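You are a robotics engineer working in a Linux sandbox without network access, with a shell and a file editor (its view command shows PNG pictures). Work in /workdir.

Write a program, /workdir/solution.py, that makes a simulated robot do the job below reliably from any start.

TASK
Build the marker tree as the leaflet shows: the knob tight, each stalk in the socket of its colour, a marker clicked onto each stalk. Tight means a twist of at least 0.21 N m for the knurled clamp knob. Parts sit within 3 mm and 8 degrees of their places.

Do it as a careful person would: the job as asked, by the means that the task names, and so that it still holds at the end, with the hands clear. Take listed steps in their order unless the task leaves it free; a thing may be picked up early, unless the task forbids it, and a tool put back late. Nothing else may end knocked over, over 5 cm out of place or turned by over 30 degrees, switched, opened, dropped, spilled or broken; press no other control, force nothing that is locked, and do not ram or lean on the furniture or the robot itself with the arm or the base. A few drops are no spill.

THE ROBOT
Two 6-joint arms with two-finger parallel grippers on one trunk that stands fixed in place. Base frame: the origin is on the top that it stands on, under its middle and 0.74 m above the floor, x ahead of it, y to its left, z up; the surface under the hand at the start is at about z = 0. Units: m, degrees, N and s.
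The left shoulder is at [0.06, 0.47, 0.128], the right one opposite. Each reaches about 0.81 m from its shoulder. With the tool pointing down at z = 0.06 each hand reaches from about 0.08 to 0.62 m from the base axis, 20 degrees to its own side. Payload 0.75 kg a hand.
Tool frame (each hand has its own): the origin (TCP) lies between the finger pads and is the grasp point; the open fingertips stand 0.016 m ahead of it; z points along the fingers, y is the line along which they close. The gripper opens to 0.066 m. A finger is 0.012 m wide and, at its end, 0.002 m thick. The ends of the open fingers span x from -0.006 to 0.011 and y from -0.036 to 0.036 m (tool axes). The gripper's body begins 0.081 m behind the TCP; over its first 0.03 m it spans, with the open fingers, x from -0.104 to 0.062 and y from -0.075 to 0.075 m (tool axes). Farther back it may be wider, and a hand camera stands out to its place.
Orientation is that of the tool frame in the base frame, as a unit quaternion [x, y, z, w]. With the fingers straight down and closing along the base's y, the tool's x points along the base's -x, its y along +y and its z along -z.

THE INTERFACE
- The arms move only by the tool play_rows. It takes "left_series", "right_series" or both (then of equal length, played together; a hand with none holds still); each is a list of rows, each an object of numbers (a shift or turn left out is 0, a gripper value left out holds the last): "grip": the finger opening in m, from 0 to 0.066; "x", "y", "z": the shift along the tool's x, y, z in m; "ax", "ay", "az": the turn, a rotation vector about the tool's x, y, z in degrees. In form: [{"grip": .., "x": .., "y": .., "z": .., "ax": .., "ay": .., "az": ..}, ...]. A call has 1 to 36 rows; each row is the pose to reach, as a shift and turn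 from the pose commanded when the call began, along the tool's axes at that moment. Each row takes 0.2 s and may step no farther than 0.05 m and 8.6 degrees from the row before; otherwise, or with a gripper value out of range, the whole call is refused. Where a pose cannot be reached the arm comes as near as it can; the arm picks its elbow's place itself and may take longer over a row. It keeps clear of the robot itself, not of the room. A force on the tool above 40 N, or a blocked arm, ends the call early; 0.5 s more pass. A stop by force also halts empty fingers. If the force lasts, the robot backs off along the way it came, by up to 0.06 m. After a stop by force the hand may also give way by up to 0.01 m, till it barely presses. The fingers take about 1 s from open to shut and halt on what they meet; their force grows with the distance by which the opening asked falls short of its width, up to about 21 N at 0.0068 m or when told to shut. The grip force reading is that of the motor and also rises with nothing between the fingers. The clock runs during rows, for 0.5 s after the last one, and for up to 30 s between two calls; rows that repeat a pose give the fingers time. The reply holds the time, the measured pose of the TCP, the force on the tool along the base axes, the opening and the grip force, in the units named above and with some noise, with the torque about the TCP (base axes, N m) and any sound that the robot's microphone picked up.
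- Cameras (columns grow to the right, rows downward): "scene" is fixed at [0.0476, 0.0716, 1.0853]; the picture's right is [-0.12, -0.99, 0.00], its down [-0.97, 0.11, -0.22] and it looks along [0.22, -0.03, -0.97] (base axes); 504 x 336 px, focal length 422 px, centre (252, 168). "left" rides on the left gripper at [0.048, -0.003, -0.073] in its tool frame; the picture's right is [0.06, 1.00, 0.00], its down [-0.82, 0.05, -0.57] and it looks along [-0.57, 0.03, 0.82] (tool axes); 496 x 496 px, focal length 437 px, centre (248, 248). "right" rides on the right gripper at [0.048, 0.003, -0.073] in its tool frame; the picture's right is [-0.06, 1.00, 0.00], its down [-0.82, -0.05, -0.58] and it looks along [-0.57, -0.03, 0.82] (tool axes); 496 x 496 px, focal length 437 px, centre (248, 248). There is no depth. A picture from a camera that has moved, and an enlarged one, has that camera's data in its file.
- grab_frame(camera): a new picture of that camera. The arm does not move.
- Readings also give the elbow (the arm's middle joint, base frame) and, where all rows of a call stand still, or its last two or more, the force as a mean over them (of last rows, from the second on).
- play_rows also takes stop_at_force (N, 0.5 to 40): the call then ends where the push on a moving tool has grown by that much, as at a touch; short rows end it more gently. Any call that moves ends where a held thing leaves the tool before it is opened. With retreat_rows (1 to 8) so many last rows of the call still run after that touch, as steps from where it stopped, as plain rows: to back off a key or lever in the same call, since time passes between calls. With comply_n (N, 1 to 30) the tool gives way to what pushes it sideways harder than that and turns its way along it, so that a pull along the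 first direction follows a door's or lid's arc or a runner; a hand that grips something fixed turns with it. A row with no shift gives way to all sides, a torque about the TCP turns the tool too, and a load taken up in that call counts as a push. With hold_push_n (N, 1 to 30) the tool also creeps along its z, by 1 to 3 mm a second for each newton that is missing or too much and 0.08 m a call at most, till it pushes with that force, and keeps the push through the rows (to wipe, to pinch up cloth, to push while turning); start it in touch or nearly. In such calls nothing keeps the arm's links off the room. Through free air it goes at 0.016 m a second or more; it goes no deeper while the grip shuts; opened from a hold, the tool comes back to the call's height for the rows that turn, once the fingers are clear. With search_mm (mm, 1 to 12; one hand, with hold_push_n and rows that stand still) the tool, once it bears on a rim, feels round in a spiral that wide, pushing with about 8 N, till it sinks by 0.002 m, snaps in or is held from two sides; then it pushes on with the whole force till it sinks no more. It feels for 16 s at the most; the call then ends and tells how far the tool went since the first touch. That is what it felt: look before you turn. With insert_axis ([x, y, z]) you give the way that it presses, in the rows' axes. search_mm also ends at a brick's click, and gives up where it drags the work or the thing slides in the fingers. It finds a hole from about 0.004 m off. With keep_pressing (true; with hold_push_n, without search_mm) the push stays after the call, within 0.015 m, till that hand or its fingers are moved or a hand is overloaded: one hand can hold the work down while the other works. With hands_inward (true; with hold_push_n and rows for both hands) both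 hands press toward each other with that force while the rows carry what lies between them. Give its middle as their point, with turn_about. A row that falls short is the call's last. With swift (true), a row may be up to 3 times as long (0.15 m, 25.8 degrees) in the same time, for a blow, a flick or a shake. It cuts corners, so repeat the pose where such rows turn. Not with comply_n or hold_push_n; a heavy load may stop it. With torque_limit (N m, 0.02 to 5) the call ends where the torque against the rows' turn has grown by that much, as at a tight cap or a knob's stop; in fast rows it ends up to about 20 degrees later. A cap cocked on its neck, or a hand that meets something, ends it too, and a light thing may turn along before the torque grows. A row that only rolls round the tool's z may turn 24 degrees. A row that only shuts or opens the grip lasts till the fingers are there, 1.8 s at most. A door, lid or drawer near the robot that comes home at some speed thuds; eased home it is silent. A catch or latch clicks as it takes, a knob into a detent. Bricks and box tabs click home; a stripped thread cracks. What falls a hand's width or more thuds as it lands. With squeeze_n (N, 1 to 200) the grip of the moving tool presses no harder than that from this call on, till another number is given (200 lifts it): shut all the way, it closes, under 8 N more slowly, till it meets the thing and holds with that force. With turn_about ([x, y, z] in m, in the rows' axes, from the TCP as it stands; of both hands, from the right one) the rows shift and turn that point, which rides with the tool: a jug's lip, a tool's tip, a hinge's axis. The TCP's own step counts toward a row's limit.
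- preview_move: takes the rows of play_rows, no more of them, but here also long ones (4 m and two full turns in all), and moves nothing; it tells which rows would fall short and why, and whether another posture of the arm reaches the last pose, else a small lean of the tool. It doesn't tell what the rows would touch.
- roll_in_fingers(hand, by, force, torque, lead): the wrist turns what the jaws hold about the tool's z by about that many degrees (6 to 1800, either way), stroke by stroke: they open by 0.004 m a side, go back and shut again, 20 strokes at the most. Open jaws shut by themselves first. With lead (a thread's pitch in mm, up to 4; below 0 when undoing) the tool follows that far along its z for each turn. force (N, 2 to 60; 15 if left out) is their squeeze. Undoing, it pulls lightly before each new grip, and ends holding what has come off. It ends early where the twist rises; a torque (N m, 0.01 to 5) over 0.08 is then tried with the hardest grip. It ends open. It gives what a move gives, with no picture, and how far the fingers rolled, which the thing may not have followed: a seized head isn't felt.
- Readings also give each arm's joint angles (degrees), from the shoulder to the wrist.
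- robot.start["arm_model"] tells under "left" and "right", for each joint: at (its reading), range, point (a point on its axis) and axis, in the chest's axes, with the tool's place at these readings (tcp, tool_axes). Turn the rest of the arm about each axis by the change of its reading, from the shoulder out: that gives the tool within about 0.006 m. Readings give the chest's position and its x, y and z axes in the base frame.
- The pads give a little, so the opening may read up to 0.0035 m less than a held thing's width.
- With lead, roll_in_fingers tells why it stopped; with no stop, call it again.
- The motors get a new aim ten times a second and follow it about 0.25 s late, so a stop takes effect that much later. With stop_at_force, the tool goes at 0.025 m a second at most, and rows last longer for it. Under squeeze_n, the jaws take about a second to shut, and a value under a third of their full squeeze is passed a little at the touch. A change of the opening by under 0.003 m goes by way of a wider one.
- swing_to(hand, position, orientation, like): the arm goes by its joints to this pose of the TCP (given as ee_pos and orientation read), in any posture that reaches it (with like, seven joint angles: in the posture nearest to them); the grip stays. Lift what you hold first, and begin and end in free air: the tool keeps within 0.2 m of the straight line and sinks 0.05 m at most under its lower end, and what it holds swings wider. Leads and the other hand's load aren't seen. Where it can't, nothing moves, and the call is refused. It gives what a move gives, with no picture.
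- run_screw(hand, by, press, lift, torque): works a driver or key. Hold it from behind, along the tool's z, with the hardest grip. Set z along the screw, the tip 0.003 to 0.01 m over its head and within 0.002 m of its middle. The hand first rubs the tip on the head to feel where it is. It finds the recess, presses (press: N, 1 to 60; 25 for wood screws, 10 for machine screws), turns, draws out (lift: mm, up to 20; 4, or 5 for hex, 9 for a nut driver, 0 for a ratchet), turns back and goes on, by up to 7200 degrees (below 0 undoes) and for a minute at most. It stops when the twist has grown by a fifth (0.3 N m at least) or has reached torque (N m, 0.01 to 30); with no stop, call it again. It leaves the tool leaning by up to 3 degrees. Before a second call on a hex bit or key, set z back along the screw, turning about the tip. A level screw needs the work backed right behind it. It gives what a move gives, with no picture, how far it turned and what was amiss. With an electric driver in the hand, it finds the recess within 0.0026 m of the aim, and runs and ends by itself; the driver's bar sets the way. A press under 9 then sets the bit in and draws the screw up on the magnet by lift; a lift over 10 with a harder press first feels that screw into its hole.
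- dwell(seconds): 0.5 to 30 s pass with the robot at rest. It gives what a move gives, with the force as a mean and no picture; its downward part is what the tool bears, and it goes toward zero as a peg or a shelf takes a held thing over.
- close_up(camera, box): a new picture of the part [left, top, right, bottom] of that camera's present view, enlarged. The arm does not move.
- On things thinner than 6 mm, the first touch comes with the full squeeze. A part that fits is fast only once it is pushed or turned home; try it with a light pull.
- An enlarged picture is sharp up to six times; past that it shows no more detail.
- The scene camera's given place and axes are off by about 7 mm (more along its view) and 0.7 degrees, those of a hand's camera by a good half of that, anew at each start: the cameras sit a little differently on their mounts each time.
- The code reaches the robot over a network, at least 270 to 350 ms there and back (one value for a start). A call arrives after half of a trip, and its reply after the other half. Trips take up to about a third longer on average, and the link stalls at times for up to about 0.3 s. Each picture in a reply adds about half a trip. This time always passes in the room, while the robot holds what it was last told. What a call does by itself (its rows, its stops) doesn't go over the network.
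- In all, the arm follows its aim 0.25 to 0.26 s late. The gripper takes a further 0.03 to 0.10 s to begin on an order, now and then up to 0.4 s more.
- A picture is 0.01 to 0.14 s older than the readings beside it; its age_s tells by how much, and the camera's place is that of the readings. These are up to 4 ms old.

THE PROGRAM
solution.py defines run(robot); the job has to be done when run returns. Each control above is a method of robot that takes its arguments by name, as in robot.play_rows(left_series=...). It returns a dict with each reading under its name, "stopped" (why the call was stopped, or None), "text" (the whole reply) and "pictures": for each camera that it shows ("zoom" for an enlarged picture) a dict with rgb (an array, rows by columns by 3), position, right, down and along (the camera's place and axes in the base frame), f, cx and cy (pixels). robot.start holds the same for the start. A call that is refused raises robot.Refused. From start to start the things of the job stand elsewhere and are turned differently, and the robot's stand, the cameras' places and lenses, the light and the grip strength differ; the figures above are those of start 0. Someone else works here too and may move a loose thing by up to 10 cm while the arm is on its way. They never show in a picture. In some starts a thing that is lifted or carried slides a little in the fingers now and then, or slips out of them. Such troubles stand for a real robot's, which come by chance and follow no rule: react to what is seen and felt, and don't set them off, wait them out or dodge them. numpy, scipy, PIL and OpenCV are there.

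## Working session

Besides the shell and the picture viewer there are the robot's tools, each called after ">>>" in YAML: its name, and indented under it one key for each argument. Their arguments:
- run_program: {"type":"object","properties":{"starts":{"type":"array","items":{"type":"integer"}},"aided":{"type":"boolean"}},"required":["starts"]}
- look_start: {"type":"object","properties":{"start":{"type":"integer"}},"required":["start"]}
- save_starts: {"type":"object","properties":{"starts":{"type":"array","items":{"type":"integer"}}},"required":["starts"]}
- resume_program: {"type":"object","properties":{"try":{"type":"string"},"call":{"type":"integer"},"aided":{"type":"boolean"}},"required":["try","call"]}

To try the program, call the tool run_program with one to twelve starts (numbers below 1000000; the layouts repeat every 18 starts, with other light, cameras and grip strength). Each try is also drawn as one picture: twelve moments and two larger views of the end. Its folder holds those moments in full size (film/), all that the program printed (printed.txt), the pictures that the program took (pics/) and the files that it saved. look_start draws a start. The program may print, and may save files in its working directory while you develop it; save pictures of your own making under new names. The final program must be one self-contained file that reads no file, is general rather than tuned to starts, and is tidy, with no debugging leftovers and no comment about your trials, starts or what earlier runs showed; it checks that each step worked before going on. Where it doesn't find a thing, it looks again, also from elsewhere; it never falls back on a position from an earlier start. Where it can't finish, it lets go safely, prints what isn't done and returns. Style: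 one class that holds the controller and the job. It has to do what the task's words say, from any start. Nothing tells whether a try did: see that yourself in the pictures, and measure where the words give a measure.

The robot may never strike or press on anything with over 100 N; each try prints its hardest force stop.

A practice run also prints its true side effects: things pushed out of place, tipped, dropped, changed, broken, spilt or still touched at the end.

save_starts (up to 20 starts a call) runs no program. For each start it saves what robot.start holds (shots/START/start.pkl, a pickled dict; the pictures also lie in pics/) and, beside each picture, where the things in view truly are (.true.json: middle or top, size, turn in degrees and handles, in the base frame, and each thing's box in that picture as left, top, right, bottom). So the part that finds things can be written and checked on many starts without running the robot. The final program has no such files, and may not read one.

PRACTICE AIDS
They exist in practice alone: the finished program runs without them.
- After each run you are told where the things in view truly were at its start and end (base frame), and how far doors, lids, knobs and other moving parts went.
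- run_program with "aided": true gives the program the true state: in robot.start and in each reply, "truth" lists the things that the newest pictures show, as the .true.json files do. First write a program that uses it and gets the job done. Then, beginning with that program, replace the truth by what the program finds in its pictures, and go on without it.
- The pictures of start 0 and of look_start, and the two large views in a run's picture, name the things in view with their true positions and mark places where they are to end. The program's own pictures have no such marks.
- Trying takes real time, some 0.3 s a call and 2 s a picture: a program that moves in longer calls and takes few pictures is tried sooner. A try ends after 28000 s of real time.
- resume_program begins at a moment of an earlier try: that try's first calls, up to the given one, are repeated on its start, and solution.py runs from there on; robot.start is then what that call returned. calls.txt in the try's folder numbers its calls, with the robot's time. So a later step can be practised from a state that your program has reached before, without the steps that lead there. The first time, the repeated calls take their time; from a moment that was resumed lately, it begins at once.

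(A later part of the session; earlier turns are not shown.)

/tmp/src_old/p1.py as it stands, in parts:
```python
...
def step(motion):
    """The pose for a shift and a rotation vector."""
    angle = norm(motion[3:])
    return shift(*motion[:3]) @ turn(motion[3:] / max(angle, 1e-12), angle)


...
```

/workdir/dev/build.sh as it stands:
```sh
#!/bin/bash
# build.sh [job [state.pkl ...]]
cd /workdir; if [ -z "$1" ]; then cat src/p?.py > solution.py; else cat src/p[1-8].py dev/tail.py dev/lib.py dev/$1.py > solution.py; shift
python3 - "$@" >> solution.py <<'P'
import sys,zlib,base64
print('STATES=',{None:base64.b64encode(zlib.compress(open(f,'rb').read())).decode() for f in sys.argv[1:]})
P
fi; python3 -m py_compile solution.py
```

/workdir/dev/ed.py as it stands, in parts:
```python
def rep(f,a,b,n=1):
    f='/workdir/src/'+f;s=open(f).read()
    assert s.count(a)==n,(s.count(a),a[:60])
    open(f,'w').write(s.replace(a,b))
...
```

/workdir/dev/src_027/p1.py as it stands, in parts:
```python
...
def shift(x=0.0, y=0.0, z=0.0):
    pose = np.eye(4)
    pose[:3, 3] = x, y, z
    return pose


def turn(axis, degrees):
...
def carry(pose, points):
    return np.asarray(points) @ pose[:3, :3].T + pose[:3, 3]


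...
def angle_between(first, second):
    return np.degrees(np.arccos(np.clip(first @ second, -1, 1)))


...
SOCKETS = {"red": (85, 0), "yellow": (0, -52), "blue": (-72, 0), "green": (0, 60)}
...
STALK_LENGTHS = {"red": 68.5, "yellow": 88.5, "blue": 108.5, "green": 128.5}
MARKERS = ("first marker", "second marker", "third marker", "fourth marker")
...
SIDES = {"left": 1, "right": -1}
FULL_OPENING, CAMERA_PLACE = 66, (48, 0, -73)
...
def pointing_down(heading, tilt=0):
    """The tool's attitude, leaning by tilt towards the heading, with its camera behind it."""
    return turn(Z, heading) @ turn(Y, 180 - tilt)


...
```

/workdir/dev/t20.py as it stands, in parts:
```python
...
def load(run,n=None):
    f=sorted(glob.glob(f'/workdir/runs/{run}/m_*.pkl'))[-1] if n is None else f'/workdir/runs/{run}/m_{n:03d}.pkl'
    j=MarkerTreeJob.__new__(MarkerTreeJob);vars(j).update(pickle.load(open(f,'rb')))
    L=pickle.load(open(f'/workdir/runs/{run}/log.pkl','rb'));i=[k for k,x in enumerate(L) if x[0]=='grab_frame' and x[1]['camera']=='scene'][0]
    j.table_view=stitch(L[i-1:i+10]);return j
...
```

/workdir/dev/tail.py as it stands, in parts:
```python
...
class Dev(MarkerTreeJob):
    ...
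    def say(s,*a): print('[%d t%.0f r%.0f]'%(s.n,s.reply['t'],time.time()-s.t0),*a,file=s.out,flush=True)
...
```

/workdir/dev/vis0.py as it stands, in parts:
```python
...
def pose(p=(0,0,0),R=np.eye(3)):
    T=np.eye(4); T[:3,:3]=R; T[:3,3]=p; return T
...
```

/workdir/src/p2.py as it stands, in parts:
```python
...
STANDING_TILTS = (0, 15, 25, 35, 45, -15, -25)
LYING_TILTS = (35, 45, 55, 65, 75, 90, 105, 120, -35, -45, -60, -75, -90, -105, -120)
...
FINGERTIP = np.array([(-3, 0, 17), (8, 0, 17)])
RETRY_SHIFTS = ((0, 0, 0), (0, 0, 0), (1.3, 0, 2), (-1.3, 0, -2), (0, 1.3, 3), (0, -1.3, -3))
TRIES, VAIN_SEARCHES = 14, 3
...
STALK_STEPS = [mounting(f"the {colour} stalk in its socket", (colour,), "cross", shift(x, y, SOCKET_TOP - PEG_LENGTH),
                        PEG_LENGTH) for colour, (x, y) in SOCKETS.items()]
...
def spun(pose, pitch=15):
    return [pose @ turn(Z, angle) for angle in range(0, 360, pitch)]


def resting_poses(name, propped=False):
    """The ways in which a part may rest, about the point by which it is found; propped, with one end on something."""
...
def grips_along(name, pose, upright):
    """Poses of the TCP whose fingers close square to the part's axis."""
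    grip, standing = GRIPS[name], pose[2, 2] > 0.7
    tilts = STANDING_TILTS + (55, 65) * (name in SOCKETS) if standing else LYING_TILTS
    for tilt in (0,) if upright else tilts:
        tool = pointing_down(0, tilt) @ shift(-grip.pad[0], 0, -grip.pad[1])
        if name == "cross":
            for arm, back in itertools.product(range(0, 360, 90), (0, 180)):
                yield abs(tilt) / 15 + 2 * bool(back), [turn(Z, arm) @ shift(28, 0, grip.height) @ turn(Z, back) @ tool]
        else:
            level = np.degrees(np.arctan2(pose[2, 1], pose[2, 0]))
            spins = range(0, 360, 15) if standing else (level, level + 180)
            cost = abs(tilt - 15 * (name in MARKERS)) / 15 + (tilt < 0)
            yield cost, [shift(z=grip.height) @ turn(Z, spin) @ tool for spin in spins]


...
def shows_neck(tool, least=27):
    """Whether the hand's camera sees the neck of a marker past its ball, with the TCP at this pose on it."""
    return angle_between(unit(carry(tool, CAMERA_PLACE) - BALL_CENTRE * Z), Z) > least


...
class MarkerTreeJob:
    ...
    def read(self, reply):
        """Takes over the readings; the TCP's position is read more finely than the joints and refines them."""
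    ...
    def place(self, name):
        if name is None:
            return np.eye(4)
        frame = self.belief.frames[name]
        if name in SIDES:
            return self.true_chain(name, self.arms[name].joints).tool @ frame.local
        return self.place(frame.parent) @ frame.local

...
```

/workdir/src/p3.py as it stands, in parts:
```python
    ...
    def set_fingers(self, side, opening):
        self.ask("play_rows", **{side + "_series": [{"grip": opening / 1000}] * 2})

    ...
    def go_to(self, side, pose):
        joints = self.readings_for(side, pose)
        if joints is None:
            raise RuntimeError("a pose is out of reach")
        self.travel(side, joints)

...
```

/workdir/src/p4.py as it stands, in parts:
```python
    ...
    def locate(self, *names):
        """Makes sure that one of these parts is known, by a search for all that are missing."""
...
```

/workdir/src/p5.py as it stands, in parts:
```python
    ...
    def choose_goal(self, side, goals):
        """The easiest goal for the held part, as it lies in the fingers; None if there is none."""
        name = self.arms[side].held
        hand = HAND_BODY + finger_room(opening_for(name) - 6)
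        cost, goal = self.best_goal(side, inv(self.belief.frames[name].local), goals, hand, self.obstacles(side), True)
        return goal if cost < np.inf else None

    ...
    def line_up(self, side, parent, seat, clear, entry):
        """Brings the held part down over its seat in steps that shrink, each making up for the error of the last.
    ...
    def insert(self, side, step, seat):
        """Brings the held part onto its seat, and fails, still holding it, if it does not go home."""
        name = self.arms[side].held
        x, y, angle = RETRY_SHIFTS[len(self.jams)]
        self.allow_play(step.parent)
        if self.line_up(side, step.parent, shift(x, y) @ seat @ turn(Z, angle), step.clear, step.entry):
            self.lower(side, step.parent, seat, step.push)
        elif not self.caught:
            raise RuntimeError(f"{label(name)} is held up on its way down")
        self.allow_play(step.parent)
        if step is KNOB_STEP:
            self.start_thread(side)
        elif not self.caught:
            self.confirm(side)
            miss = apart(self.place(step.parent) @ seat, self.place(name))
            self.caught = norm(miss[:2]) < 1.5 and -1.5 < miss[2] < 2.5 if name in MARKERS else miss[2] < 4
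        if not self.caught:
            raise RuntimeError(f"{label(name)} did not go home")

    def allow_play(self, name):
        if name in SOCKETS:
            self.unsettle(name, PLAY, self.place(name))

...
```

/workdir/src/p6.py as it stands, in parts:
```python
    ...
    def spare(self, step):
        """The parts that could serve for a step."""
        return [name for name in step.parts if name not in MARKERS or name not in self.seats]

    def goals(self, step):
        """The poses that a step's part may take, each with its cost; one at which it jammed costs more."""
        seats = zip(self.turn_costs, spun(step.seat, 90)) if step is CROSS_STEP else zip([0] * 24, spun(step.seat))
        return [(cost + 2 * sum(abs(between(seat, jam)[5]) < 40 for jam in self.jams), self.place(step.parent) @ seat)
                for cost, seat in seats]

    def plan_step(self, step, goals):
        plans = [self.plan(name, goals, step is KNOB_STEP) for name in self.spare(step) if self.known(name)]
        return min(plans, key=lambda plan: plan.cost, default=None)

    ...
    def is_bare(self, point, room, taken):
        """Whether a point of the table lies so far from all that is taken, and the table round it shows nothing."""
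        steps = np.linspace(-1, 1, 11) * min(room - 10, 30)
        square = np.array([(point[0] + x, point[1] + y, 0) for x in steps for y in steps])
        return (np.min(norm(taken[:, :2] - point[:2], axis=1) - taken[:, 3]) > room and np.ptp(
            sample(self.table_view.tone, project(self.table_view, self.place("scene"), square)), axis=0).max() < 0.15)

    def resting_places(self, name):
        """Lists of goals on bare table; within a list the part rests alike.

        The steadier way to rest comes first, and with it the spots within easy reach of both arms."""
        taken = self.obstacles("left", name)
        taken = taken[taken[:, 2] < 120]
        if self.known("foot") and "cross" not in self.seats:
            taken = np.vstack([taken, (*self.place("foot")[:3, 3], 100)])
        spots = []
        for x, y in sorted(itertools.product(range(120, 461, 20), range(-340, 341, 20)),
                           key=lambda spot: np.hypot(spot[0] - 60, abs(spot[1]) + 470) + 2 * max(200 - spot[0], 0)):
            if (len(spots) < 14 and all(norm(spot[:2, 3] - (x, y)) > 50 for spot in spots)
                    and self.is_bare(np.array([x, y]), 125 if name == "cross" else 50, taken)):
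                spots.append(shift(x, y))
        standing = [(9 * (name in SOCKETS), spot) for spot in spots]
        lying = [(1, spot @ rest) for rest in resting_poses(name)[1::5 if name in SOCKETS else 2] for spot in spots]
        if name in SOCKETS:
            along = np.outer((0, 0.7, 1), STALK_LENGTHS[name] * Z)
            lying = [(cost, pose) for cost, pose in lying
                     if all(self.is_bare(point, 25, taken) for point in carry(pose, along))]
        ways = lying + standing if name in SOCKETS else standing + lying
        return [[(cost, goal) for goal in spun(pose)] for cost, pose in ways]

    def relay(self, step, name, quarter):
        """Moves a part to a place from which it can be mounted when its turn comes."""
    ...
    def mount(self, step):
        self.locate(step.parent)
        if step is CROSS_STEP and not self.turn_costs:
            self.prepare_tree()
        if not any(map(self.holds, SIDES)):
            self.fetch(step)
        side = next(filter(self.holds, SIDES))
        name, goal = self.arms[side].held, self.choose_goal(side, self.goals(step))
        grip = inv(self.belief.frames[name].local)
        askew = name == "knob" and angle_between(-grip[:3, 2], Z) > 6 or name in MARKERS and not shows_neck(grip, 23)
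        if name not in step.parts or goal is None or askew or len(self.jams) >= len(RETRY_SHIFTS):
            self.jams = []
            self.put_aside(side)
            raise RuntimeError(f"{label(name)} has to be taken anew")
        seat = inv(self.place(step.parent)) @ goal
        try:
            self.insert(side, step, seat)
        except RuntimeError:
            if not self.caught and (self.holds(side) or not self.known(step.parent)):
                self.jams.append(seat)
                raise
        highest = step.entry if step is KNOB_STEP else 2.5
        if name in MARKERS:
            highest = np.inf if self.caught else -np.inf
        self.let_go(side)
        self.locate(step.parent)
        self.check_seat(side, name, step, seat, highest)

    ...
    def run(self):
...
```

View /workdir/v/m.png

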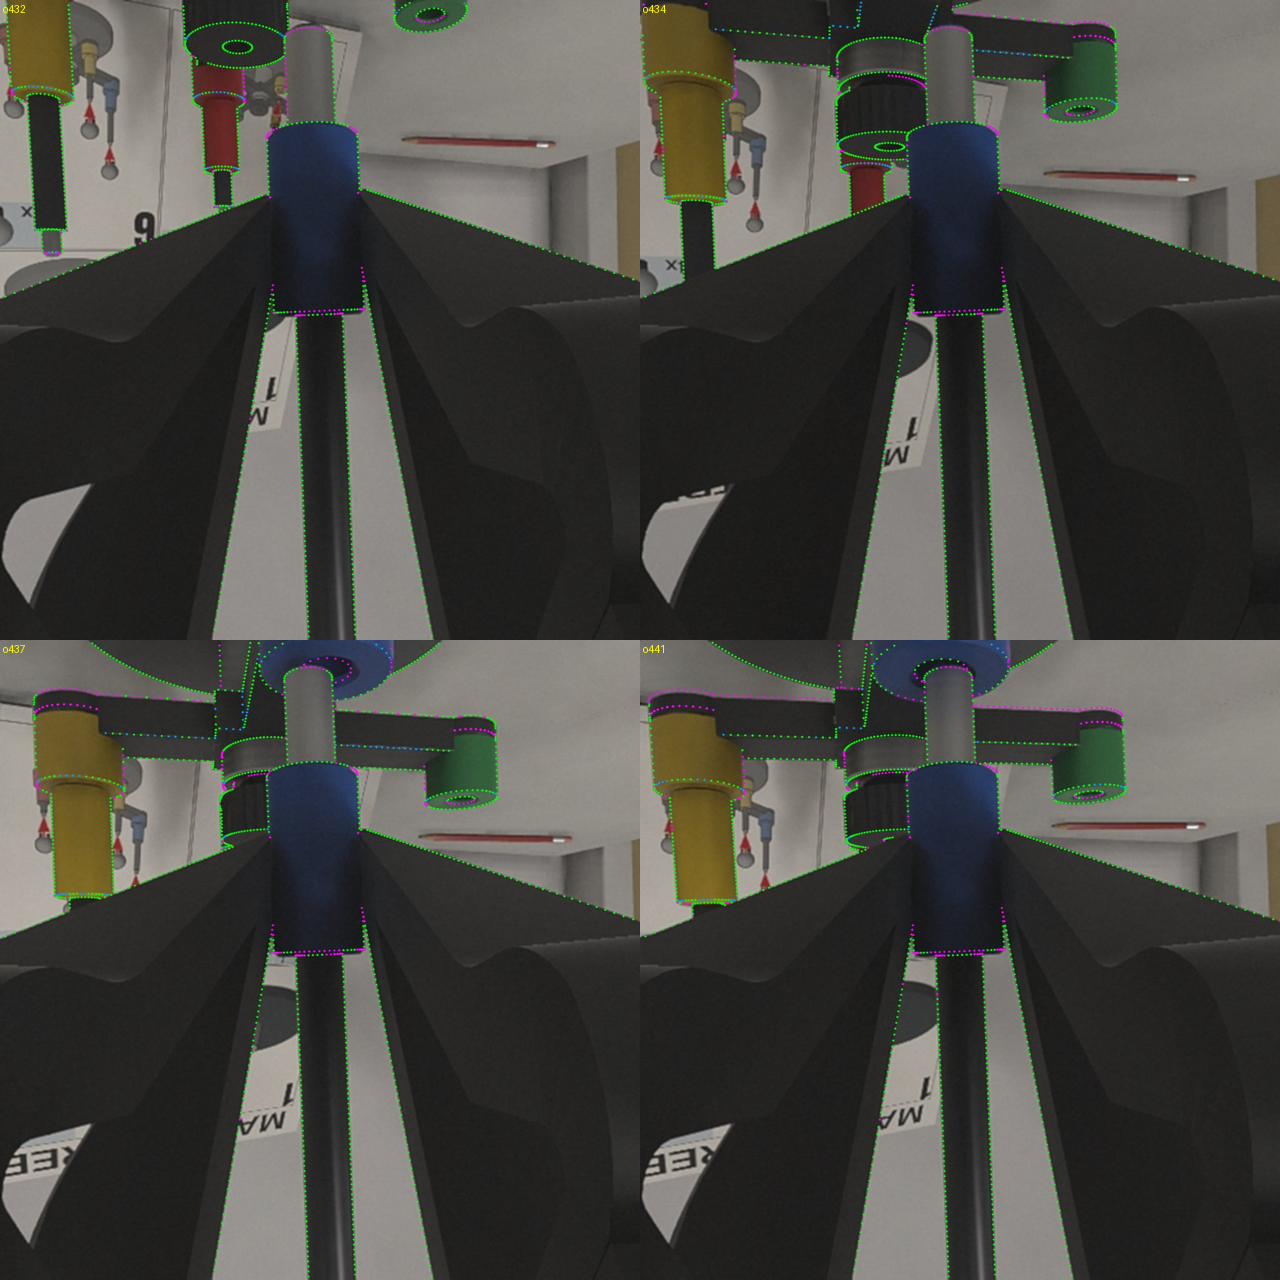

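```bash
cd /workdir && export OMP_NUM_THREADS=1 OPENBLAS_NUM_THREADS=1 PYTHONPATH=$PYTHONPATH:/workdir/dev; cat dev/t20.py dev/s3.py | head -70; python3 - <<'E'
import pickle
log=pickle.load(open('runs/028_start27/log.pkl','rb'))
for t in log[441][2]['truth']: print({k:v for k,v in t.items() if k!='box'})
E
```

```text
exec(open('/workdir/dev/t0.py').read())
def load(run,n=None):
    f=sorted(glob.glob(f'/workdir/runs/{run}/m_*.pkl'))[-1] if n is None else f'/workdir/runs/{run}/m_{n:03d}.pkl'
    j=MarkerTreeJob.__new__(MarkerTreeJob);vars(j).update(pickle.load(open(f,'rb')))
    L=pickle.load(open(f'/workdir/runs/{run}/log.pkl','rb'));i=[k for k,x in enumerate(L) if x[0]=='grab_frame' and x[1]['camera']=='scene'][0]
    j.table_view=stitch(L[i-1:i+10]);return j
def feas(j,nm):
    here=j.place(nm);hand=HAND_BODY+finger_room(opening_for(nm));print(nm,here[:3,3],here[:3,2])
    for side in SIDES:
        ob=j.obstacles(side);out=[]
        for c,gs in grip_choices(nm,here,False):
            for g in gs:
                s=j.strain(side,here@g,hand,ob)
                if s<np.inf: out.append('%.0f/%.1f'%(angle_between(-g[:3,2],Z),s))
        print(side,out)
    sp=list(j.free_spots(nm));print(len(sp),[tuple(s[:2,3].astype(int).tolist()) for s in sp[:40:3]])
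if __name__=='__main__' and sys.argv[0].endswith('t20.py'):
    feas(load('021_start25'),'second marker');j=load('021_start23');feas(j,'knob')
    print({n:j.place(n)[:3,3] for n in MODELS if j.known(n)})
import re,glob,numpy as np
rows=[]
for f in sorted(glob.glob('/workdir/runs/02[1-9]_start*/dev.txt')+glob.glob('/workdir/runs/03*_start*/dev.txt')):
    q=[];st=[];step=None;lined=None
    for l in open(f):
        if 'STEP' in l: step=l.split('STEP ')[1].strip();q=[];st=[];lined=None
        elif '] move' in l:
            m=re.search(r'q \[([^\]]*)\] err \[([^\]]*)\]',l);q.append((np.array(m[1].split(),float),np.array(m[2].split(),float)))
            if lined is None: st=[]
        elif '] steer' in l and lined is None:
            st.append(np.array(re.search(r'-> \[([^\]]*)\]',l)[1].replace('-',' -').split(),float))
        elif 'LINED' in l and lined is None and len(q)>1:
            lined=dict(f=f.split('/')[3],step=step,hov=q[-2][0][2],el=q[-1][0][2],q5=q[-1][0][4],n=len(st),rms=np.sqrt(np.mean([s[:3]@s[:3] for s in st])) if st else 0,ok=None,herr=q[-2][1][2]);rows.append(lined)
        elif 'FAIL' in l and step and lined and lined['ok'] is None: lined['ok']=False
        elif 'SEAT' in l and step and lined and lined['ok'] is None: lined['ok']='None' not in l
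for kind in('cross on','washer','knob','stalk in','a marker'):
    r=[x for x in rows if kind in x['step'] and x['ok'] is not None]
    print(kind,end=': ')
    for a,b in((0,32),(32,38),(38,45),(45,60),(60,90),(90,120),(120,180)):
        s=[x for x in r if a<=x['el']<b]
        if s: print(f"[{a}-{b}] {sum(x['ok'] for x in s)}/{len(s)} n{np.mean([x['n'] for x in s]):.1f} rms{np.mean([x['rms'] for x in s]):.1f}",end='; ')
    print()
for x in sorted(rows,key=lambda x:x['el'])[:14]: print(x['f'],x['step'][:22],'hov %.0f (err %.1f) el %.0f n %d rms %.1f'%(x['hov'],x['herr'],x['el'],x['n'],x['rms']),x['ok'])
{'name': 'marker foot', 'centre': [0.296, 0.164, 0.038], 'size': [0.12, 0.12, 0.076], 'yaw': 104.0, 'tilt': 0, 'foot_top_z': [0.0, 0.076]}
{'name': 'marker cross', 'centre': [0.301, 0.169, 0.061], 'size': [0.179, 0.134, 0.022], 'yaw': 13.0, 'tilt': 0, 'foot_top_z': [0.05, 0.072]}
{'name': 'thick washer', 'centre': [0.296, 0.163, 0.064], 'size': [0.028, 0.027, 0.009], 'yaw': -150.0, 'tilt': 0, 'foot_top_z': [0.06, 0.069]}
{'name': 'marker stalk', 'centre': [0.379, 0.182, 0.089], 'size': [0.015, 0.015, 0.068], 'yaw': -48.0, 'tilt': 0, 'foot_top_z': [0.055, 0.124]}
{'name': 'marker stalk', 'centre': [0.202, -0.046, 0.07], 'size': [0.015, 0.015, 0.128], 'yaw': -75.0, 'tilt': 0, 'foot_top_z': [0.006, 0.135]}
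{'name': 'marker stalk', 'centre': [0.225, 0.148, 0.125], 'size': [0.015, 0.015, 0.109], 'yaw': 83.0, 'tilt': 2, 'foot_top_z': [0.07, 0.18]}
{'name': 'marker stalk', 'centre': [0.307, 0.113, 0.099], 'size': [0.015, 0.015, 0.089], 'yaw': 114.0, 'tilt': 0, 'foot_top_z': [0.055, 0.144]}
{'name': 'knurled clamp knob', 'centre': [0.296, 0.164, 0.077], 'size': [0.03, 0.03, 0.016], 'yaw': -72.0, 'tilt': 0, 'foot_top_z': [0.069, 0.085]}
{'name': 'reflecting marker', 'centre': [0.295, 0.057, 0.016], 'size': [0.025, 0.025, 0.033], 'yaw': -88.0, 'tilt': 0, 'foot_top_z': [0.0, 0.033]}
{'name': 'reflecting marker', 'centre': [0.452, -0.243, 0.016], 'size': [0.025, 0.025, 0.033], 'yaw': -42.0, 'tilt': 0, 'foot_top_z': [0.0, 0.033]}
{'name': 'reflecting marker', 'centre': [0.267, -0.275, 0.016], 'size': [0.025, 0.025, 0.033], 'yaw': 66.0, 'tilt': 0, 'foot_top_z': [0.0, 0.033]}
{'name': 'reflecting marker', 'centre': [0.199, 0.046, 0.016], 'size': [0.025, 0.025, 0.033], 'yaw': -30.0, 'tilt': 0, 'foot_top_z': [0.0, 0.033]}
{'name': 'marker rack', 'centre': [0.191, -0.13, 0.01], 'size': [0.204, 0.1, 0.02], 'yaw': -75.0, 'tilt': 0, 'foot_top_z': [0.0, 0.02]}
{'name': 'leaflet', 'centre': [0.518, 0.072, 0.133], 'size': [0.42, 0.193, 0.265], 'yaw': -91.0, 'tilt': 0, 'foot_top_z': [0.0, 0.265]}
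```

```bash
cd /workdir/runs && for d in 0[12]*_start*/; do [ -f $d/dev.txt ] || continue; grep -q "FORCED\|DROPS" $d/dev.txt && continue; n=$(grep -c "STEP" $d/dev.txt); awk -v d=$d -v n=$n '/PLAN/{p=$5" "$6} /left the tool|has left the fingers|leaves the tool/{if(p!=q)print d,n,p,substr($0,1,110);q=p}' $d/dev.txt; done; ls -d 0*_start*/ | cut -c1-3 | uniq -c | tr '\n' ' '
```

```text
020_start18/ 33 knob left [162 t360 r431] play_rows stopped in row 10 (left hand): the held thing left the tool; the commanded pose is n
020_start19/ 23 knob left [184 t407 r480] play_rows stopped in row 14 (left hand): the held thing left the tool; the commanded pose is n
022_start31/ 14 washer left [73 t215 r449] play_rows stopped in row 10 (left hand): the held thing left the tool; the commanded pose is no
022_start41/ 16 cross left [51 t192 r416] play_rows stopped in row 10 (left hand): the held thing left the tool; the commanded pose is no
027_start200/ 16 cross left [48 t163 r453] play_rows stopped in row 13 (left hand): the held thing left the tool; the commanded pose is no
027_start206/ 32 cross left [50 t173 r395] play_rows stopped in row 11 (left hand): the held thing left the tool; the commanded pose is no
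      1 002       1 003       1 004       1 005       1 006       6 007       2 008       4 009       1 010       1 011       1 012       1 013       1 014       1 015       1 016       1 017       1 018       1 019       4 020       4 021       8 022       4 023       4 024      12 027       4 028       1 029 
```

```bash
cd /workdir && export OMP_NUM_THREADS=1 OPENBLAS_NUM_THREADS=1 PYTHONPATH=$PYTHONPATH:/workdir/dev; cp -r src dev/src_028; python3 - <<'E'
from ed import rep,between
rep('src/p5.py','''        x, y, angle = RETRY_SHIFTS[len(self.jams)]
        self.allow_play(step.parent)
        if self.line_up(side, step.parent, shift(x, y) @ seat @ turn(Z, angle), step.clear, step.entry):''',
'''        beyond, aside, angle = RETRY_SHIFTS[len(self.jams)]
        across = (seat @ inv(self.belief.frames[name].local))[:3, 1]
        x, y, _ = beyond * np.cross(across, Z) + aside * across
        self.allow_play(step.parent)
        if self.line_up(side, step.parent, shift(x, y) @ seat @ turn(Z, angle), step.clear, step.entry):''')
rep('src/p2.py','RETRY_SHIFTS = ((0, 0, 0), (0, 0, 0), (1.3, 0, 2), (-1.3, 0, -2), (0, 1.3, 3), (0, -1.3, -3))',
 'RETRY_SHIFTS = ((0, 0, 0), (-0.5, 0, 0), (-1.6, 0, 2), (1.3, 0, -2), (0, 1.3, 3), (0, -1.3, -3))')
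rep('src/p2.py','''    tilts = STANDING_TILTS + (55, 65) * (name in SOCKETS) if standing else LYING_TILTS
    for tilt in (0,) if upright else tilts:''','''    for tilt in (0,) if upright else STANDING_TILTS if standing else LYING_TILTS:''')
rep('src/p6.py','''        The steadier way to rest comes first, and with it the spots within easy reach of both arms."""''',
'''        Standing comes before lying, and the spots within easy reach of both arms before the others."""''')
rep('src/p6.py','''        standing = [(9 * (name in SOCKETS), spot) for spot in spots]
        lying = [(1, spot @ rest) for rest in resting_poses(name)[1::5 if name in SOCKETS else 2] for spot in spots]
        if name in SOCKETS:
            along = np.outer((0, 0.7, 1), STALK_LENGTHS[name] * Z)
            lying = [(cost, pose) for cost, pose in lying
                     if all(self.is_bare(point, 25, taken) for point in carry(pose, along))]
        ways = lying + standing if name in SOCKETS else standing + lying
        return [[(cost, goal) for goal in spun(pose)] for cost, pose in ways]
''','''        lying = [spot @ rest for rest in resting_poses(name)[1::5 if name in SOCKETS else 2] for spot in spots]
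        if name in SOCKETS:
            along = np.outer((0, 0.7, 1), STALK_LENGTHS[name] * Z)
            lying = [pose for pose in lying if all(self.is_bare(point, 25, taken) for point in carry(pose, along))]
        return [[(10 * (pose[2, 2] < 0.7), goal) for goal in spun(pose)] for pose in spots + lying]
''')
rep('src/p6.py','''        askew = name == "knob" and angle_between(-grip[:3, 2], Z) > 6 or name in MARKERS and not shows_neck(grip, 23)
        if name not in step.parts or goal is None or askew or len(self.jams) >= len(RETRY_SHIFTS):''',
'''        tilt = angle_between(-grip[:3, 2], Z)
        askew = name == "knob" and tilt > 6 or name in MARKERS and not shows_neck(grip, 23)
        if name not in step.parts or goal is None or askew or len(self.jams) >= (3 if tilt > 50 else len(RETRY_SHIFTS)):''')
E
python3 - <<'E'
exec(open('/workdir/src/p1.py').read())
np.set_printoptions(precision=2,suppress=True)
t=pointing_down(0,45);print(t[:3,:3]);print('cam',carry(t,CAMERA_PLACE),'beyond',np.cross(t[:3,1],Z))
E
dev/build.sh jrelay
```

```text
[[-0.71  0.    0.71]
 [ 0.    1.    0.  ]
 [-0.71  0.   -0.71]]
cam [-85.56   0.    17.68] beyond [1. 0. 0.]Traceback (most recent call last):
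  File "<stdin>", line 2, in <module>
  File "/workdir/dev/ed.py", line 2, in rep
    f='/workdir/src/'+f;s=open(f).read()
                          ~~~~^^^
FileNotFoundError: [Errno 2] No such file or directory: '/workdir/src/src/p5.py'
```

```bash
cd /workdir && export OMP_NUM_THREADS=1 OPENBLAS_NUM_THREADS=1 PYTHONPATH=$PYTHONPATH:/workdir/dev; python3 - <<'E'
from ed import rep,between
rep('p5.py','''        x, y, angle = RETRY_SHIFTS[len(self.jams)]
        self.allow_play(step.parent)
''','''        beyond, aside, angle = RETRY_SHIFTS[len(self.jams)]
        across = (seat @ inv(self.belief.frames[name].local))[:3, 1]
        x, y, _ = beyond * np.cross(across, Z) + aside * across
        self.allow_play(step.parent)
''')
rep('p2.py','RETRY_SHIFTS = ((0, 0, 0), (0, 0, 0), (1.3, 0, 2), (-1.3, 0, -2), (0, 1.3, 3), (0, -1.3, -3))',
 'RETRY_SHIFTS = ((0, 0, 0), (-0.5, 0, 0), (-1.6, 0, 2), (1.3, 0, -2), (0, 1.3, 3), (0, -1.3, -3))')
rep('p2.py','''    tilts = STANDING_TILTS + (55, 65) * (name in SOCKETS) if standing else LYING_TILTS
    for tilt in (0,) if upright else tilts:''','''    for tilt in (0,) if upright else STANDING_TILTS if standing else LYING_TILTS:''')
rep('p6.py','''        The steadier way to rest comes first, and with it the spots within easy reach of both arms."""''',
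'''        Standing comes before lying, and the spots within easy reach of both arms before the others."""''')
rep('p6.py','''        standing = [(9 * (name in SOCKETS), spot) for spot in spots]
        lying = [(1, spot @ rest) for rest in resting_poses(name)[1::5 if name in SOCKETS else 2] for spot in spots]
        if name in SOCKETS:
            along = np.outer((0, 0.7, 1), STALK_LENGTHS[name] * Z)
            lying = [(cost, pose) for cost, pose in lying
                     if all(self.is_bare(point, 25, taken) for point in carry(pose, along))]
        ways = lying + standing if name in SOCKETS else standing + lying
        return [[(cost, goal) for goal in spun(pose)] for cost, pose in ways]
''','''        lying = [spot @ rest for rest in resting_poses(name)[1::5 if name in SOCKETS else 2] for spot in spots]
        if name in SOCKETS:
            along = np.outer((0, 0.7, 1), STALK_LENGTHS[name] * Z)
            lying = [pose for pose in lying if all(self.is_bare(point, 25, taken) for point in carry(pose, along))]
        return [[(10 * (pose[2, 2] < 0.7), goal) for goal in spun(pose)] for pose in spots + lying]
''')
rep('p6.py','''        askew = name == "knob" and angle_between(-grip[:3, 2], Z) > 6 or name in MARKERS and not shows_neck(grip, 23)
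        if name not in step.parts or goal is None or askew or len(self.jams) >= len(RETRY_SHIFTS):''',
'''        tilt = angle_between(-grip[:3, 2], Z)
        askew = name == "knob" and tilt > 6 or name in MARKERS and not shows_neck(grip, 23)
        patience = 3 if tilt > 50 else len(RETRY_SHIFTS)
        if name not in step.parts or goal is None or askew or len(self.jams) >= patience:''')
E
cat > dev/jrelay2.py <<'E'
def job(d):
    rng=np.random.default_rng(int(d.robot.start['pictures']['scene']['rgb'].sum())%100000)
    order=rng.permutation(4)
    todo={STALK_STEPS[i].title for i in order[:2]};low={STALK_STEPS[i].parts[0] for i in order[2:]}
    fetch=Dev.fetch
    def f(s,step):
        if step.title in todo:
            todo.discard(step.title);s.locate(*s.spare(step));s.say('FORCED relay',step.title)
            s.relay(step,s.plan_step(step,s.goals(step)).name,0)
        fetch(s,step)
        side=next(filter(s.holds,SIDES));name=s.arms[side].held
        if name in low:
            low.discard(name)
            goal=s.choose_goal(side,[g for gs in s.resting_places(name) for g in gs])
            s.go_to(side,shift(z=rng.uniform(25,50))@goal@inv(s.belief.frames[name].local))
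            s.say('FORCED drop',name,s.place(name)[:3,3]);s.set_fingers(side,s.arms[side].opening+12);s.set_fingers(side,0);raise RuntimeError('forced drop')
    Dev.fetch=f
    d.run()
E
dev/build.sh jrelay2
```

```text
(no output)
```

>>> run_program:
  starts: [26,27,30,33]
  aided: true

```text
start 26: the program ran to its end; ended at 1046 s after 501 calls; force stops 0; side effects: none; picture: runs/030_start26/film.png
truly, at the start (base frame, m): marker foot middle [0.183, -0.059, 0.038], turned 48.0 degrees; marker cross middle [0.177, 0.216, 0.011], turned -125.0 degrees; thick washer middle [0.419, 0.182, 0.005], turned 97.0 degrees; marker stalk middle [0.322, -0.353, 0.04], turned -87.0 degrees; marker stalk middle [0.317, -0.249, 0.07], turned -87.0 degrees; marker stalk middle [0.325, -0.405, 0.06], turned -87.0 degrees; marker stalk middle [0.32, -0.301, 0.05], turned -87.0 degrees; knurled clamp knob middle [0.416, -0.143, 0.008], turned 173.0 degrees; reflecting marker middle [0.463, -0.252, 0.016], turned 73.0 degrees; reflecting marker middle [0.13, -0.314, 0.016], turned 130.0 degrees; reflecting marker middle [0.319, -0.146, 0.016], turned 149.0 degrees; reflecting marker middle [0.199, -0.28, 0.016], turned -161.0 degrees; marker rack middle [0.289, -0.329, 0.01], turned -87.0 degrees; tape measure middle [0.625, -0.575, 0.033], turned -70.0 degrees; pencil middle [0.645, 0.375, 0.004], turned -78.0 degrees; leaflet middle [0.608, -0.093, 0.133], turned -86.0 degrees
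truly, at the end (base frame, m): marker foot middle [0.181, -0.063, 0.038], turned 48.0 degrees; marker cross middle [0.189, -0.064, 0.061], turned -43.0 degrees; thick washer middle [0.181, -0.063, 0.064], turned 55.0 degrees; marker stalk middle [0.244, -0.12, 0.089], turned 17.0 degrees; marker stalk middle [0.222, -0.019, 0.119], turned -119.0 degrees; marker stalk middle [0.129, -0.014, 0.109], turned 1.0 degrees; marker stalk middle [0.146, -0.101, 0.099], turned 39.0 degrees; knurled clamp knob middle [0.181, -0.063, 0.077], turned 158.0 degrees; reflecting marker middle [0.244, -0.12, 0.133], turned 135.0 degrees; reflecting marker middle [0.129, -0.014, 0.173], turned 116.0 degrees; reflecting marker middle [0.146, -0.101, 0.153], turned 136.0 degrees; reflecting marker middle [0.222, -0.019, 0.193], turned -84.0 degrees; marker rack middle [0.288, -0.329, 0.01], turned -87.0 degrees
Trouble with the cross on the foot: the cross is not where it was.
The knob holds a twist of 0.31 N m.
Trouble with the yellow stalk in its socket: forced drop.
Trouble with the green stalk in its socket: forced drop.
The marker tree is built.

start 27: the program ran to its end; ended at 1237 s after 601 calls; force stops 0; side effects: none; picture: runs/030_start27/film.png
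truly, at the start (base frame, m): marker foot middle [0.298, 0.161, 0.038], turned 106.0 degrees; marker cross middle [0.184, 0.333, 0.011], turned -2.0 degrees; thick washer middle [0.167, 0.163, 0.005], turned -87.0 degrees; marker stalk middle [0.227, -0.146, 0.04], turned -75.0 degrees; marker stalk middle [0.2, -0.046, 0.07], turned -75.0 degrees; marker stalk middle [0.24, -0.197, 0.06], turned -75.0 degrees; marker stalk middle [0.214, -0.096, 0.05], turned -75.0 degrees; knurled clamp knob middle [0.304, -0.17, 0.008], turned -78.0 degrees; reflecting marker middle [0.295, 0.057, 0.016], turned -88.0 degrees; reflecting marker middle [0.452, -0.243, 0.016], turned -42.0 degrees; reflecting marker middle [0.267, -0.275, 0.016], turned 66.0 degrees; reflecting marker middle [0.22, -0.269, 0.016], turned -90.0 degrees; leaflet middle [0.518, 0.072, 0.133], turned -91.0 degrees; marker rack middle [0.189, -0.129, 0.01], turned -75.0 degrees; tape measure middle [0.575, -0.425, 0.033], turned -70.0 degrees
truly, at the end (base frame, m): marker foot middle [0.296, 0.164, 0.038], turned 104.0 degrees; marker cross middle [0.291, 0.158, 0.061], turned -166.0 degrees; thick washer middle [0.296, 0.164, 0.064], turned -135.0 degrees; marker stalk middle [0.213, 0.142, 0.089], turned -30.0 degrees; marker stalk middle [0.311, 0.105, 0.119], turned -58.0 degrees; marker stalk middle [0.366, 0.181, 0.109], turned -105.0 degrees; marker stalk middle [0.283, 0.214, 0.099], turned 171.0 degrees; knurled clamp knob middle [0.296, 0.164, 0.077], turned -54.0 degrees; reflecting marker middle [0.283, 0.214, 0.153], turned -149.0 degrees; reflecting marker middle [0.366, 0.181, 0.173], turned 2.0 degrees; reflecting marker middle [0.213, 0.142, 0.133], turned -176.0 degrees;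 reflecting marker middle [0.311, 0.105, 0.193], turned 148.0 degrees; front plate middle [0.285, -0.91, 0.019], turned -90.0 degrees; plate rest middle [0.285, -0.91, 0.007], turned -90.0 degrees; tape measure middle [0.575, -0.425, 0.033], turned -70.0 degrees; masking tape middle [0.585, -0.68, 0.013], turned -90.0 degrees
The knob holds a twist of 0.31 N m.
Trouble with the yellow stalk in its socket: forced drop.
Trouble with the green stalk in its socket: forced drop.
The marker tree is built.

start 30: the program ran to its end; ended at 1163 s after 550 calls; force stops 0; side effects: none; picture: runs/030_start30/film.png
truly, at the start (base frame, m): marker foot middle [0.269, 0.167, 0.038], turned -104.0 degrees; marker cross middle [0.258, 0.382, 0.011], turned 110.0 degrees; thick washer middle [0.388, 0.225, 0.005], turned -131.0 degrees; marker stalk middle [0.273, -0.206, 0.04], turned -90.0 degrees; marker stalk middle [0.273, -0.102, 0.07], turned -90.0 degrees; marker stalk middle [0.273, -0.258, 0.06], turned -90.0 degrees; marker stalk middle [0.273, -0.154, 0.05], turned -90.0 degrees; knurled clamp knob middle [0.105, -0.155, 0.008], turned -129.0 degrees; reflecting marker middle [0.341, -0.043, 0.016], turned 104.0 degrees; reflecting marker middle [0.333, -0.243, 0.016], turned -69.0 degrees; reflecting marker middle [0.31, 0.028, 0.016], turned 123.0 degrees; reflecting marker middle [0.338, -0.127, 0.016], turned 133.0 degrees; leaflet middle [0.535, 0.043, 0.133], turned -88.0 degrees; marker rack middle [0.24, -0.18, 0.01], turned -90.0 degrees; tape measure middle [0.575, -0.425, 0.033], turned -70.0 degrees
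truly, at the end (base frame, m): marker foot middle [0.268, 0.169, 0.038], turned -105.0 degrees; marker cross middle [0.265, 0.176, 0.061], turned 76.0 degrees; thick washer middle [0.268, 0.169, 0.064], turned -39.0 degrees; marker stalk middle [0.288, 0.252, 0.089], turned 2.0 degrees; marker stalk middle [0.209, 0.183, 0.119], turned -80.0 degrees; marker stalk middle [0.251, 0.1, 0.109], turned -11.0 degrees; marker stalk middle [0.319, 0.157, 0.099], turned 74.0 degrees; knurled clamp knob middle [0.268, 0.169, 0.077], turned -150.0 degrees; reflecting marker middle [0.288, 0.252, 0.133], turned 135.0 degrees; reflecting marker middle [0.209, 0.183, 0.193], turned -172.0 degrees; reflecting marker middle [0.319, 0.157, 0.153], turned 154.0 degrees; reflecting marker middle [0.251, 0.1, 0.173], turned -151.0 degrees; plate rest middle [0.285, -0.91, 0.007], turned -90.0 degrees; tape measure middle [0.575, -0.425, 0.033], turned -70.0 degrees
The knob holds a twist of 0.35 N m.
Trouble with the blue stalk in its socket: forced drop.
Trouble with the blue stalk in its socket: the blue stalk did not go home.
Trouble with the green stalk in its socket: forced drop.
The marker tree is built.

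start 33: the program ran to its end; ended at 1116 s after 518 calls; force stops 0; side effects: none; picture: runs/030_start33/film.png
truly, at the start (base frame, m): marker foot middle [0.236, 0.08, 0.038], turned -34.0 degrees; marker cross middle [0.425, 0.303, 0.011], turned -173.0 degrees; thick washer middle [0.284, -0.088, 0.005], turned 1.0 degrees; marker stalk middle [0.269, -0.255, 0.04], turned -70.0 degrees; marker stalk middle [0.233, -0.158, 0.07], turned -70.0 degrees; marker stalk middle [0.287, -0.304, 0.06], turned -70.0 degrees; marker stalk middle [0.251, -0.207, 0.05], turned -70.0 degrees; knurled clamp knob middle [0.361, 0.12, 0.008], turned 70.0 degrees; reflecting marker middle [0.387, -0.147, 0.016], turned 157.0 degrees; reflecting marker middle [0.139, -0.049, 0.016], turned 65.0 degrees; reflecting marker middle [0.409, -0.316, 0.016], turned -63.0 degrees; reflecting marker middle [0.368, -0.204, 0.016], turned 46.0 degrees; leaflet middle [0.583, -0.071, 0.133], turned -90.0 degrees; marker rack middle [0.23, -0.242, 0.01], turned -70.0 degrees
truly, at the end (base frame, m): marker foot middle [0.235, 0.082, 0.038], turned -36.0 degrees; marker cross middle [0.243, 0.082, 0.061], turned -34.0 degrees; thick washer middle [0.235, 0.082, 0.064], turned 27.0 degrees; marker stalk middle [0.305, 0.034, 0.089], turned -19.0 degrees; marker stalk middle [0.269, 0.131, 0.119], turned -82.0 degrees; marker stalk middle [0.175, 0.122, 0.109], turned 64.0 degrees; marker stalk middle [0.206, 0.039, 0.099], turned 69.0 degrees; knurled clamp knob middle [0.235, 0.082, 0.077], turned -65.0 degrees; reflecting marker middle [0.206, 0.039, 0.153], turned -176.0 degrees; reflecting marker middle [0.305, 0.034, 0.133], turned 92.0 degrees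; reflecting marker middle [0.175, 0.122, 0.173], turned 98.0 degrees; reflecting marker middle [0.269, 0.131, 0.193], turned -63.0 degrees; marker rack middle [0.231, -0.242, 0.01], turned -70.0 degrees
The knob holds a twist of 0.34 N m.
Trouble with the yellow stalk in its socket: forced drop.
Trouble with the yellow stalk in its socket: the yellow stalk did not go home.
Trouble with the blue stalk in its socket: forced drop.
The marker tree is built.
```

```bash
cd /workdir; for s in 27 33; do echo == $s; awk '/STEP the red/{f=1} /STEP a marker/{f=0} f' runs/030_start$s/dev.txt | grep -E "FAIL|PLAN|LINED|LOWERED|FORCED|find" | grep -v "find.*False" | cut -d']' -f2- | cut -c1-100; done; cp -r src dev/src_030; dev/build.sh jall
```

```text
== 27
 FORCED relay the red stalk in its socket
 PLAN red right 1.8 tilt 0 [ 228.1 -149.6    6.8]
 LINED True [-0.1 -2.2  3.4 -0.7  0.4  0. ] open 13.7 lead 5.9
 LOWERED [ 0.3  1.7  0.  -0.   0.3  0. ] open 13.7 [1.2, 0.3, 9.3]
 PLAN red left 2.0 tilt 0 [140.1  21.9  -0.1]
 LINED True [ 0.1  0.7 19.7  0.4 -0.1 -0. ] open 13.7 lead 1.3
 LOWERED [ 0.6 -1.  -0.4 -0.2 -0.3  0.1] open 13.7 [-0.6, 2.5, 18.8]
 PLAN yellow right 8.1 tilt 45 [216.1 -99.    6.9]
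 FORCED drop yellow [ 363.3 -201.7   39.2]
 FAIL forced drop
 LINED True [ 0.5 -0.3 13.9 -0.1  0.2 -0.4] open 6.5 lead 5.4
 LOWERED [ 1.2  0.8  1.1  0.4  0.1 -0.4] open 6.8 [5.0, 14.7, 2.1]
 FORCED relay the blue stalk in its socket
 PLAN blue right 3.6 tilt 15 [ 241.5 -199.8    6.8]
 LINED True [ 0.8  0.2  4.2  0.1 -0.1 -0. ] open 13.7 lead 2.4
 LOWERED [ 3.   3.   2.2  0.8 -0.6 -0.1] open 13.7 [-0.6, -0.5, 7.9]
 PLAN blue left 4.7 tilt 25 [322.9 -16.7   0.2]
 LINED True [ 0.1  0.1 19.3  0.1 -0.3  0.1] open 13.7 lead 1.9
 LOWERED [ 1.8 -0.6  0.1 -0.5 -0.8  0.3] open 13.6 [-2.2, 1.0, 13.0]
 PLAN green left 5.4 tilt 25 [203.7 -48.1   6.6]
 FORCED drop green [362.4 -60.2  31.1]
 FAIL forced drop
 LINED True [-0.9 -0.4 16.7  0.2 -0.2 -0.1] open 6.6 lead 3.2
 LOWERED [ 2.1 -3.2  0.3 -0.8 -1.  -0.2] open 6.5 [-1.1, 0.8, 10.9]
== 33
 FORCED relay the red stalk in its socket
 PLAN red right 1.8 tilt 0 [ 279.8 -249.3    6.1]
 LINED True [ 0.1 -1.   3.4 -0.4  0.   0.1] open 13.4 lead 3.0
 LOWERED [ 2.2  1.  -2.3  0.3 -0.5  0.3] open 13.4 [0.1, 1.5, 12.6]
 PLAN red left 1.9 tilt 0 [222.2 -19.7  -0.3]
 LINED True [ 0.2  0.3 17.4 -0.1 -0.1  0.1] open 13.4 lead 0.9
 LOWERED [ 0.4 -0.7 -0.7 -0.4 -0.3  0.1] open 13.4 [2.0, -3.5, 11.9]
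 PLAN yellow right 3.1 tilt 0 [ 260.8 -201.     6.4]
 FORCED drop yellow [220.4 -58.5  48. ]
 FAIL forced drop
 LINED True [ 0.1 -0.5 17.7 -0.2  0.1  0.1] open 6.6 lead 1.1
 LOWERED [-0.2 -0.2 15.4  0.5  0.   0.1] open 6.6 [2.6, 8.9, 3.4]
 FAIL the yellow stalk did not go home
 LINED True [ 0.  -0.5 15.1 -0.3 -0.  -0. ] open 6.6 lead 1.7
 LOWERED [-0.3 -0.8  2.2  0.2 -0.1  0.3] open 6.6 [3.7, 11.8, 7.3]
 PLAN blue right 5.3 tilt 25 [ 297.3 -299.7    5.9]
 FORCED drop blue [400.4   2.3  29.6]
 FAIL forced drop
 LINED True [-0.3 -0.3 19.  -0.  -0.3 -0.1] open 6.7 lead 3.7
 LOWERED [ 0.6  5.5 -0.1  1.3 -0.6  0.1] open 6.7 [1.1, 0.2, 10.7]
 FORCED relay the green stalk in its socket
 PLAN green left 4.5 tilt 35 [ 241.7 -153.2    6.3]
 LINED True [-1.2  1.4  2.2  0.4  0.2  0.1] open 13.4 lead 2.2
 LOWERED [ 0.3 -1.2  1.  -0.3 -0.4 -0.2] open 13.4 [-0.9, -2.7, 9.1]
 PLAN green left 6.0 tilt 25 [219.7 -41.7   0.1]
 LINED True [-0.1  0.4 18.2  0.   0.   0.1] open 13.4 lead 0.8
 LOWERED [ 0.7 -1.4 -2.3 -0.6 -0.2  0.4] open 13.3 [-2.1, 4.9, 15.5]
```

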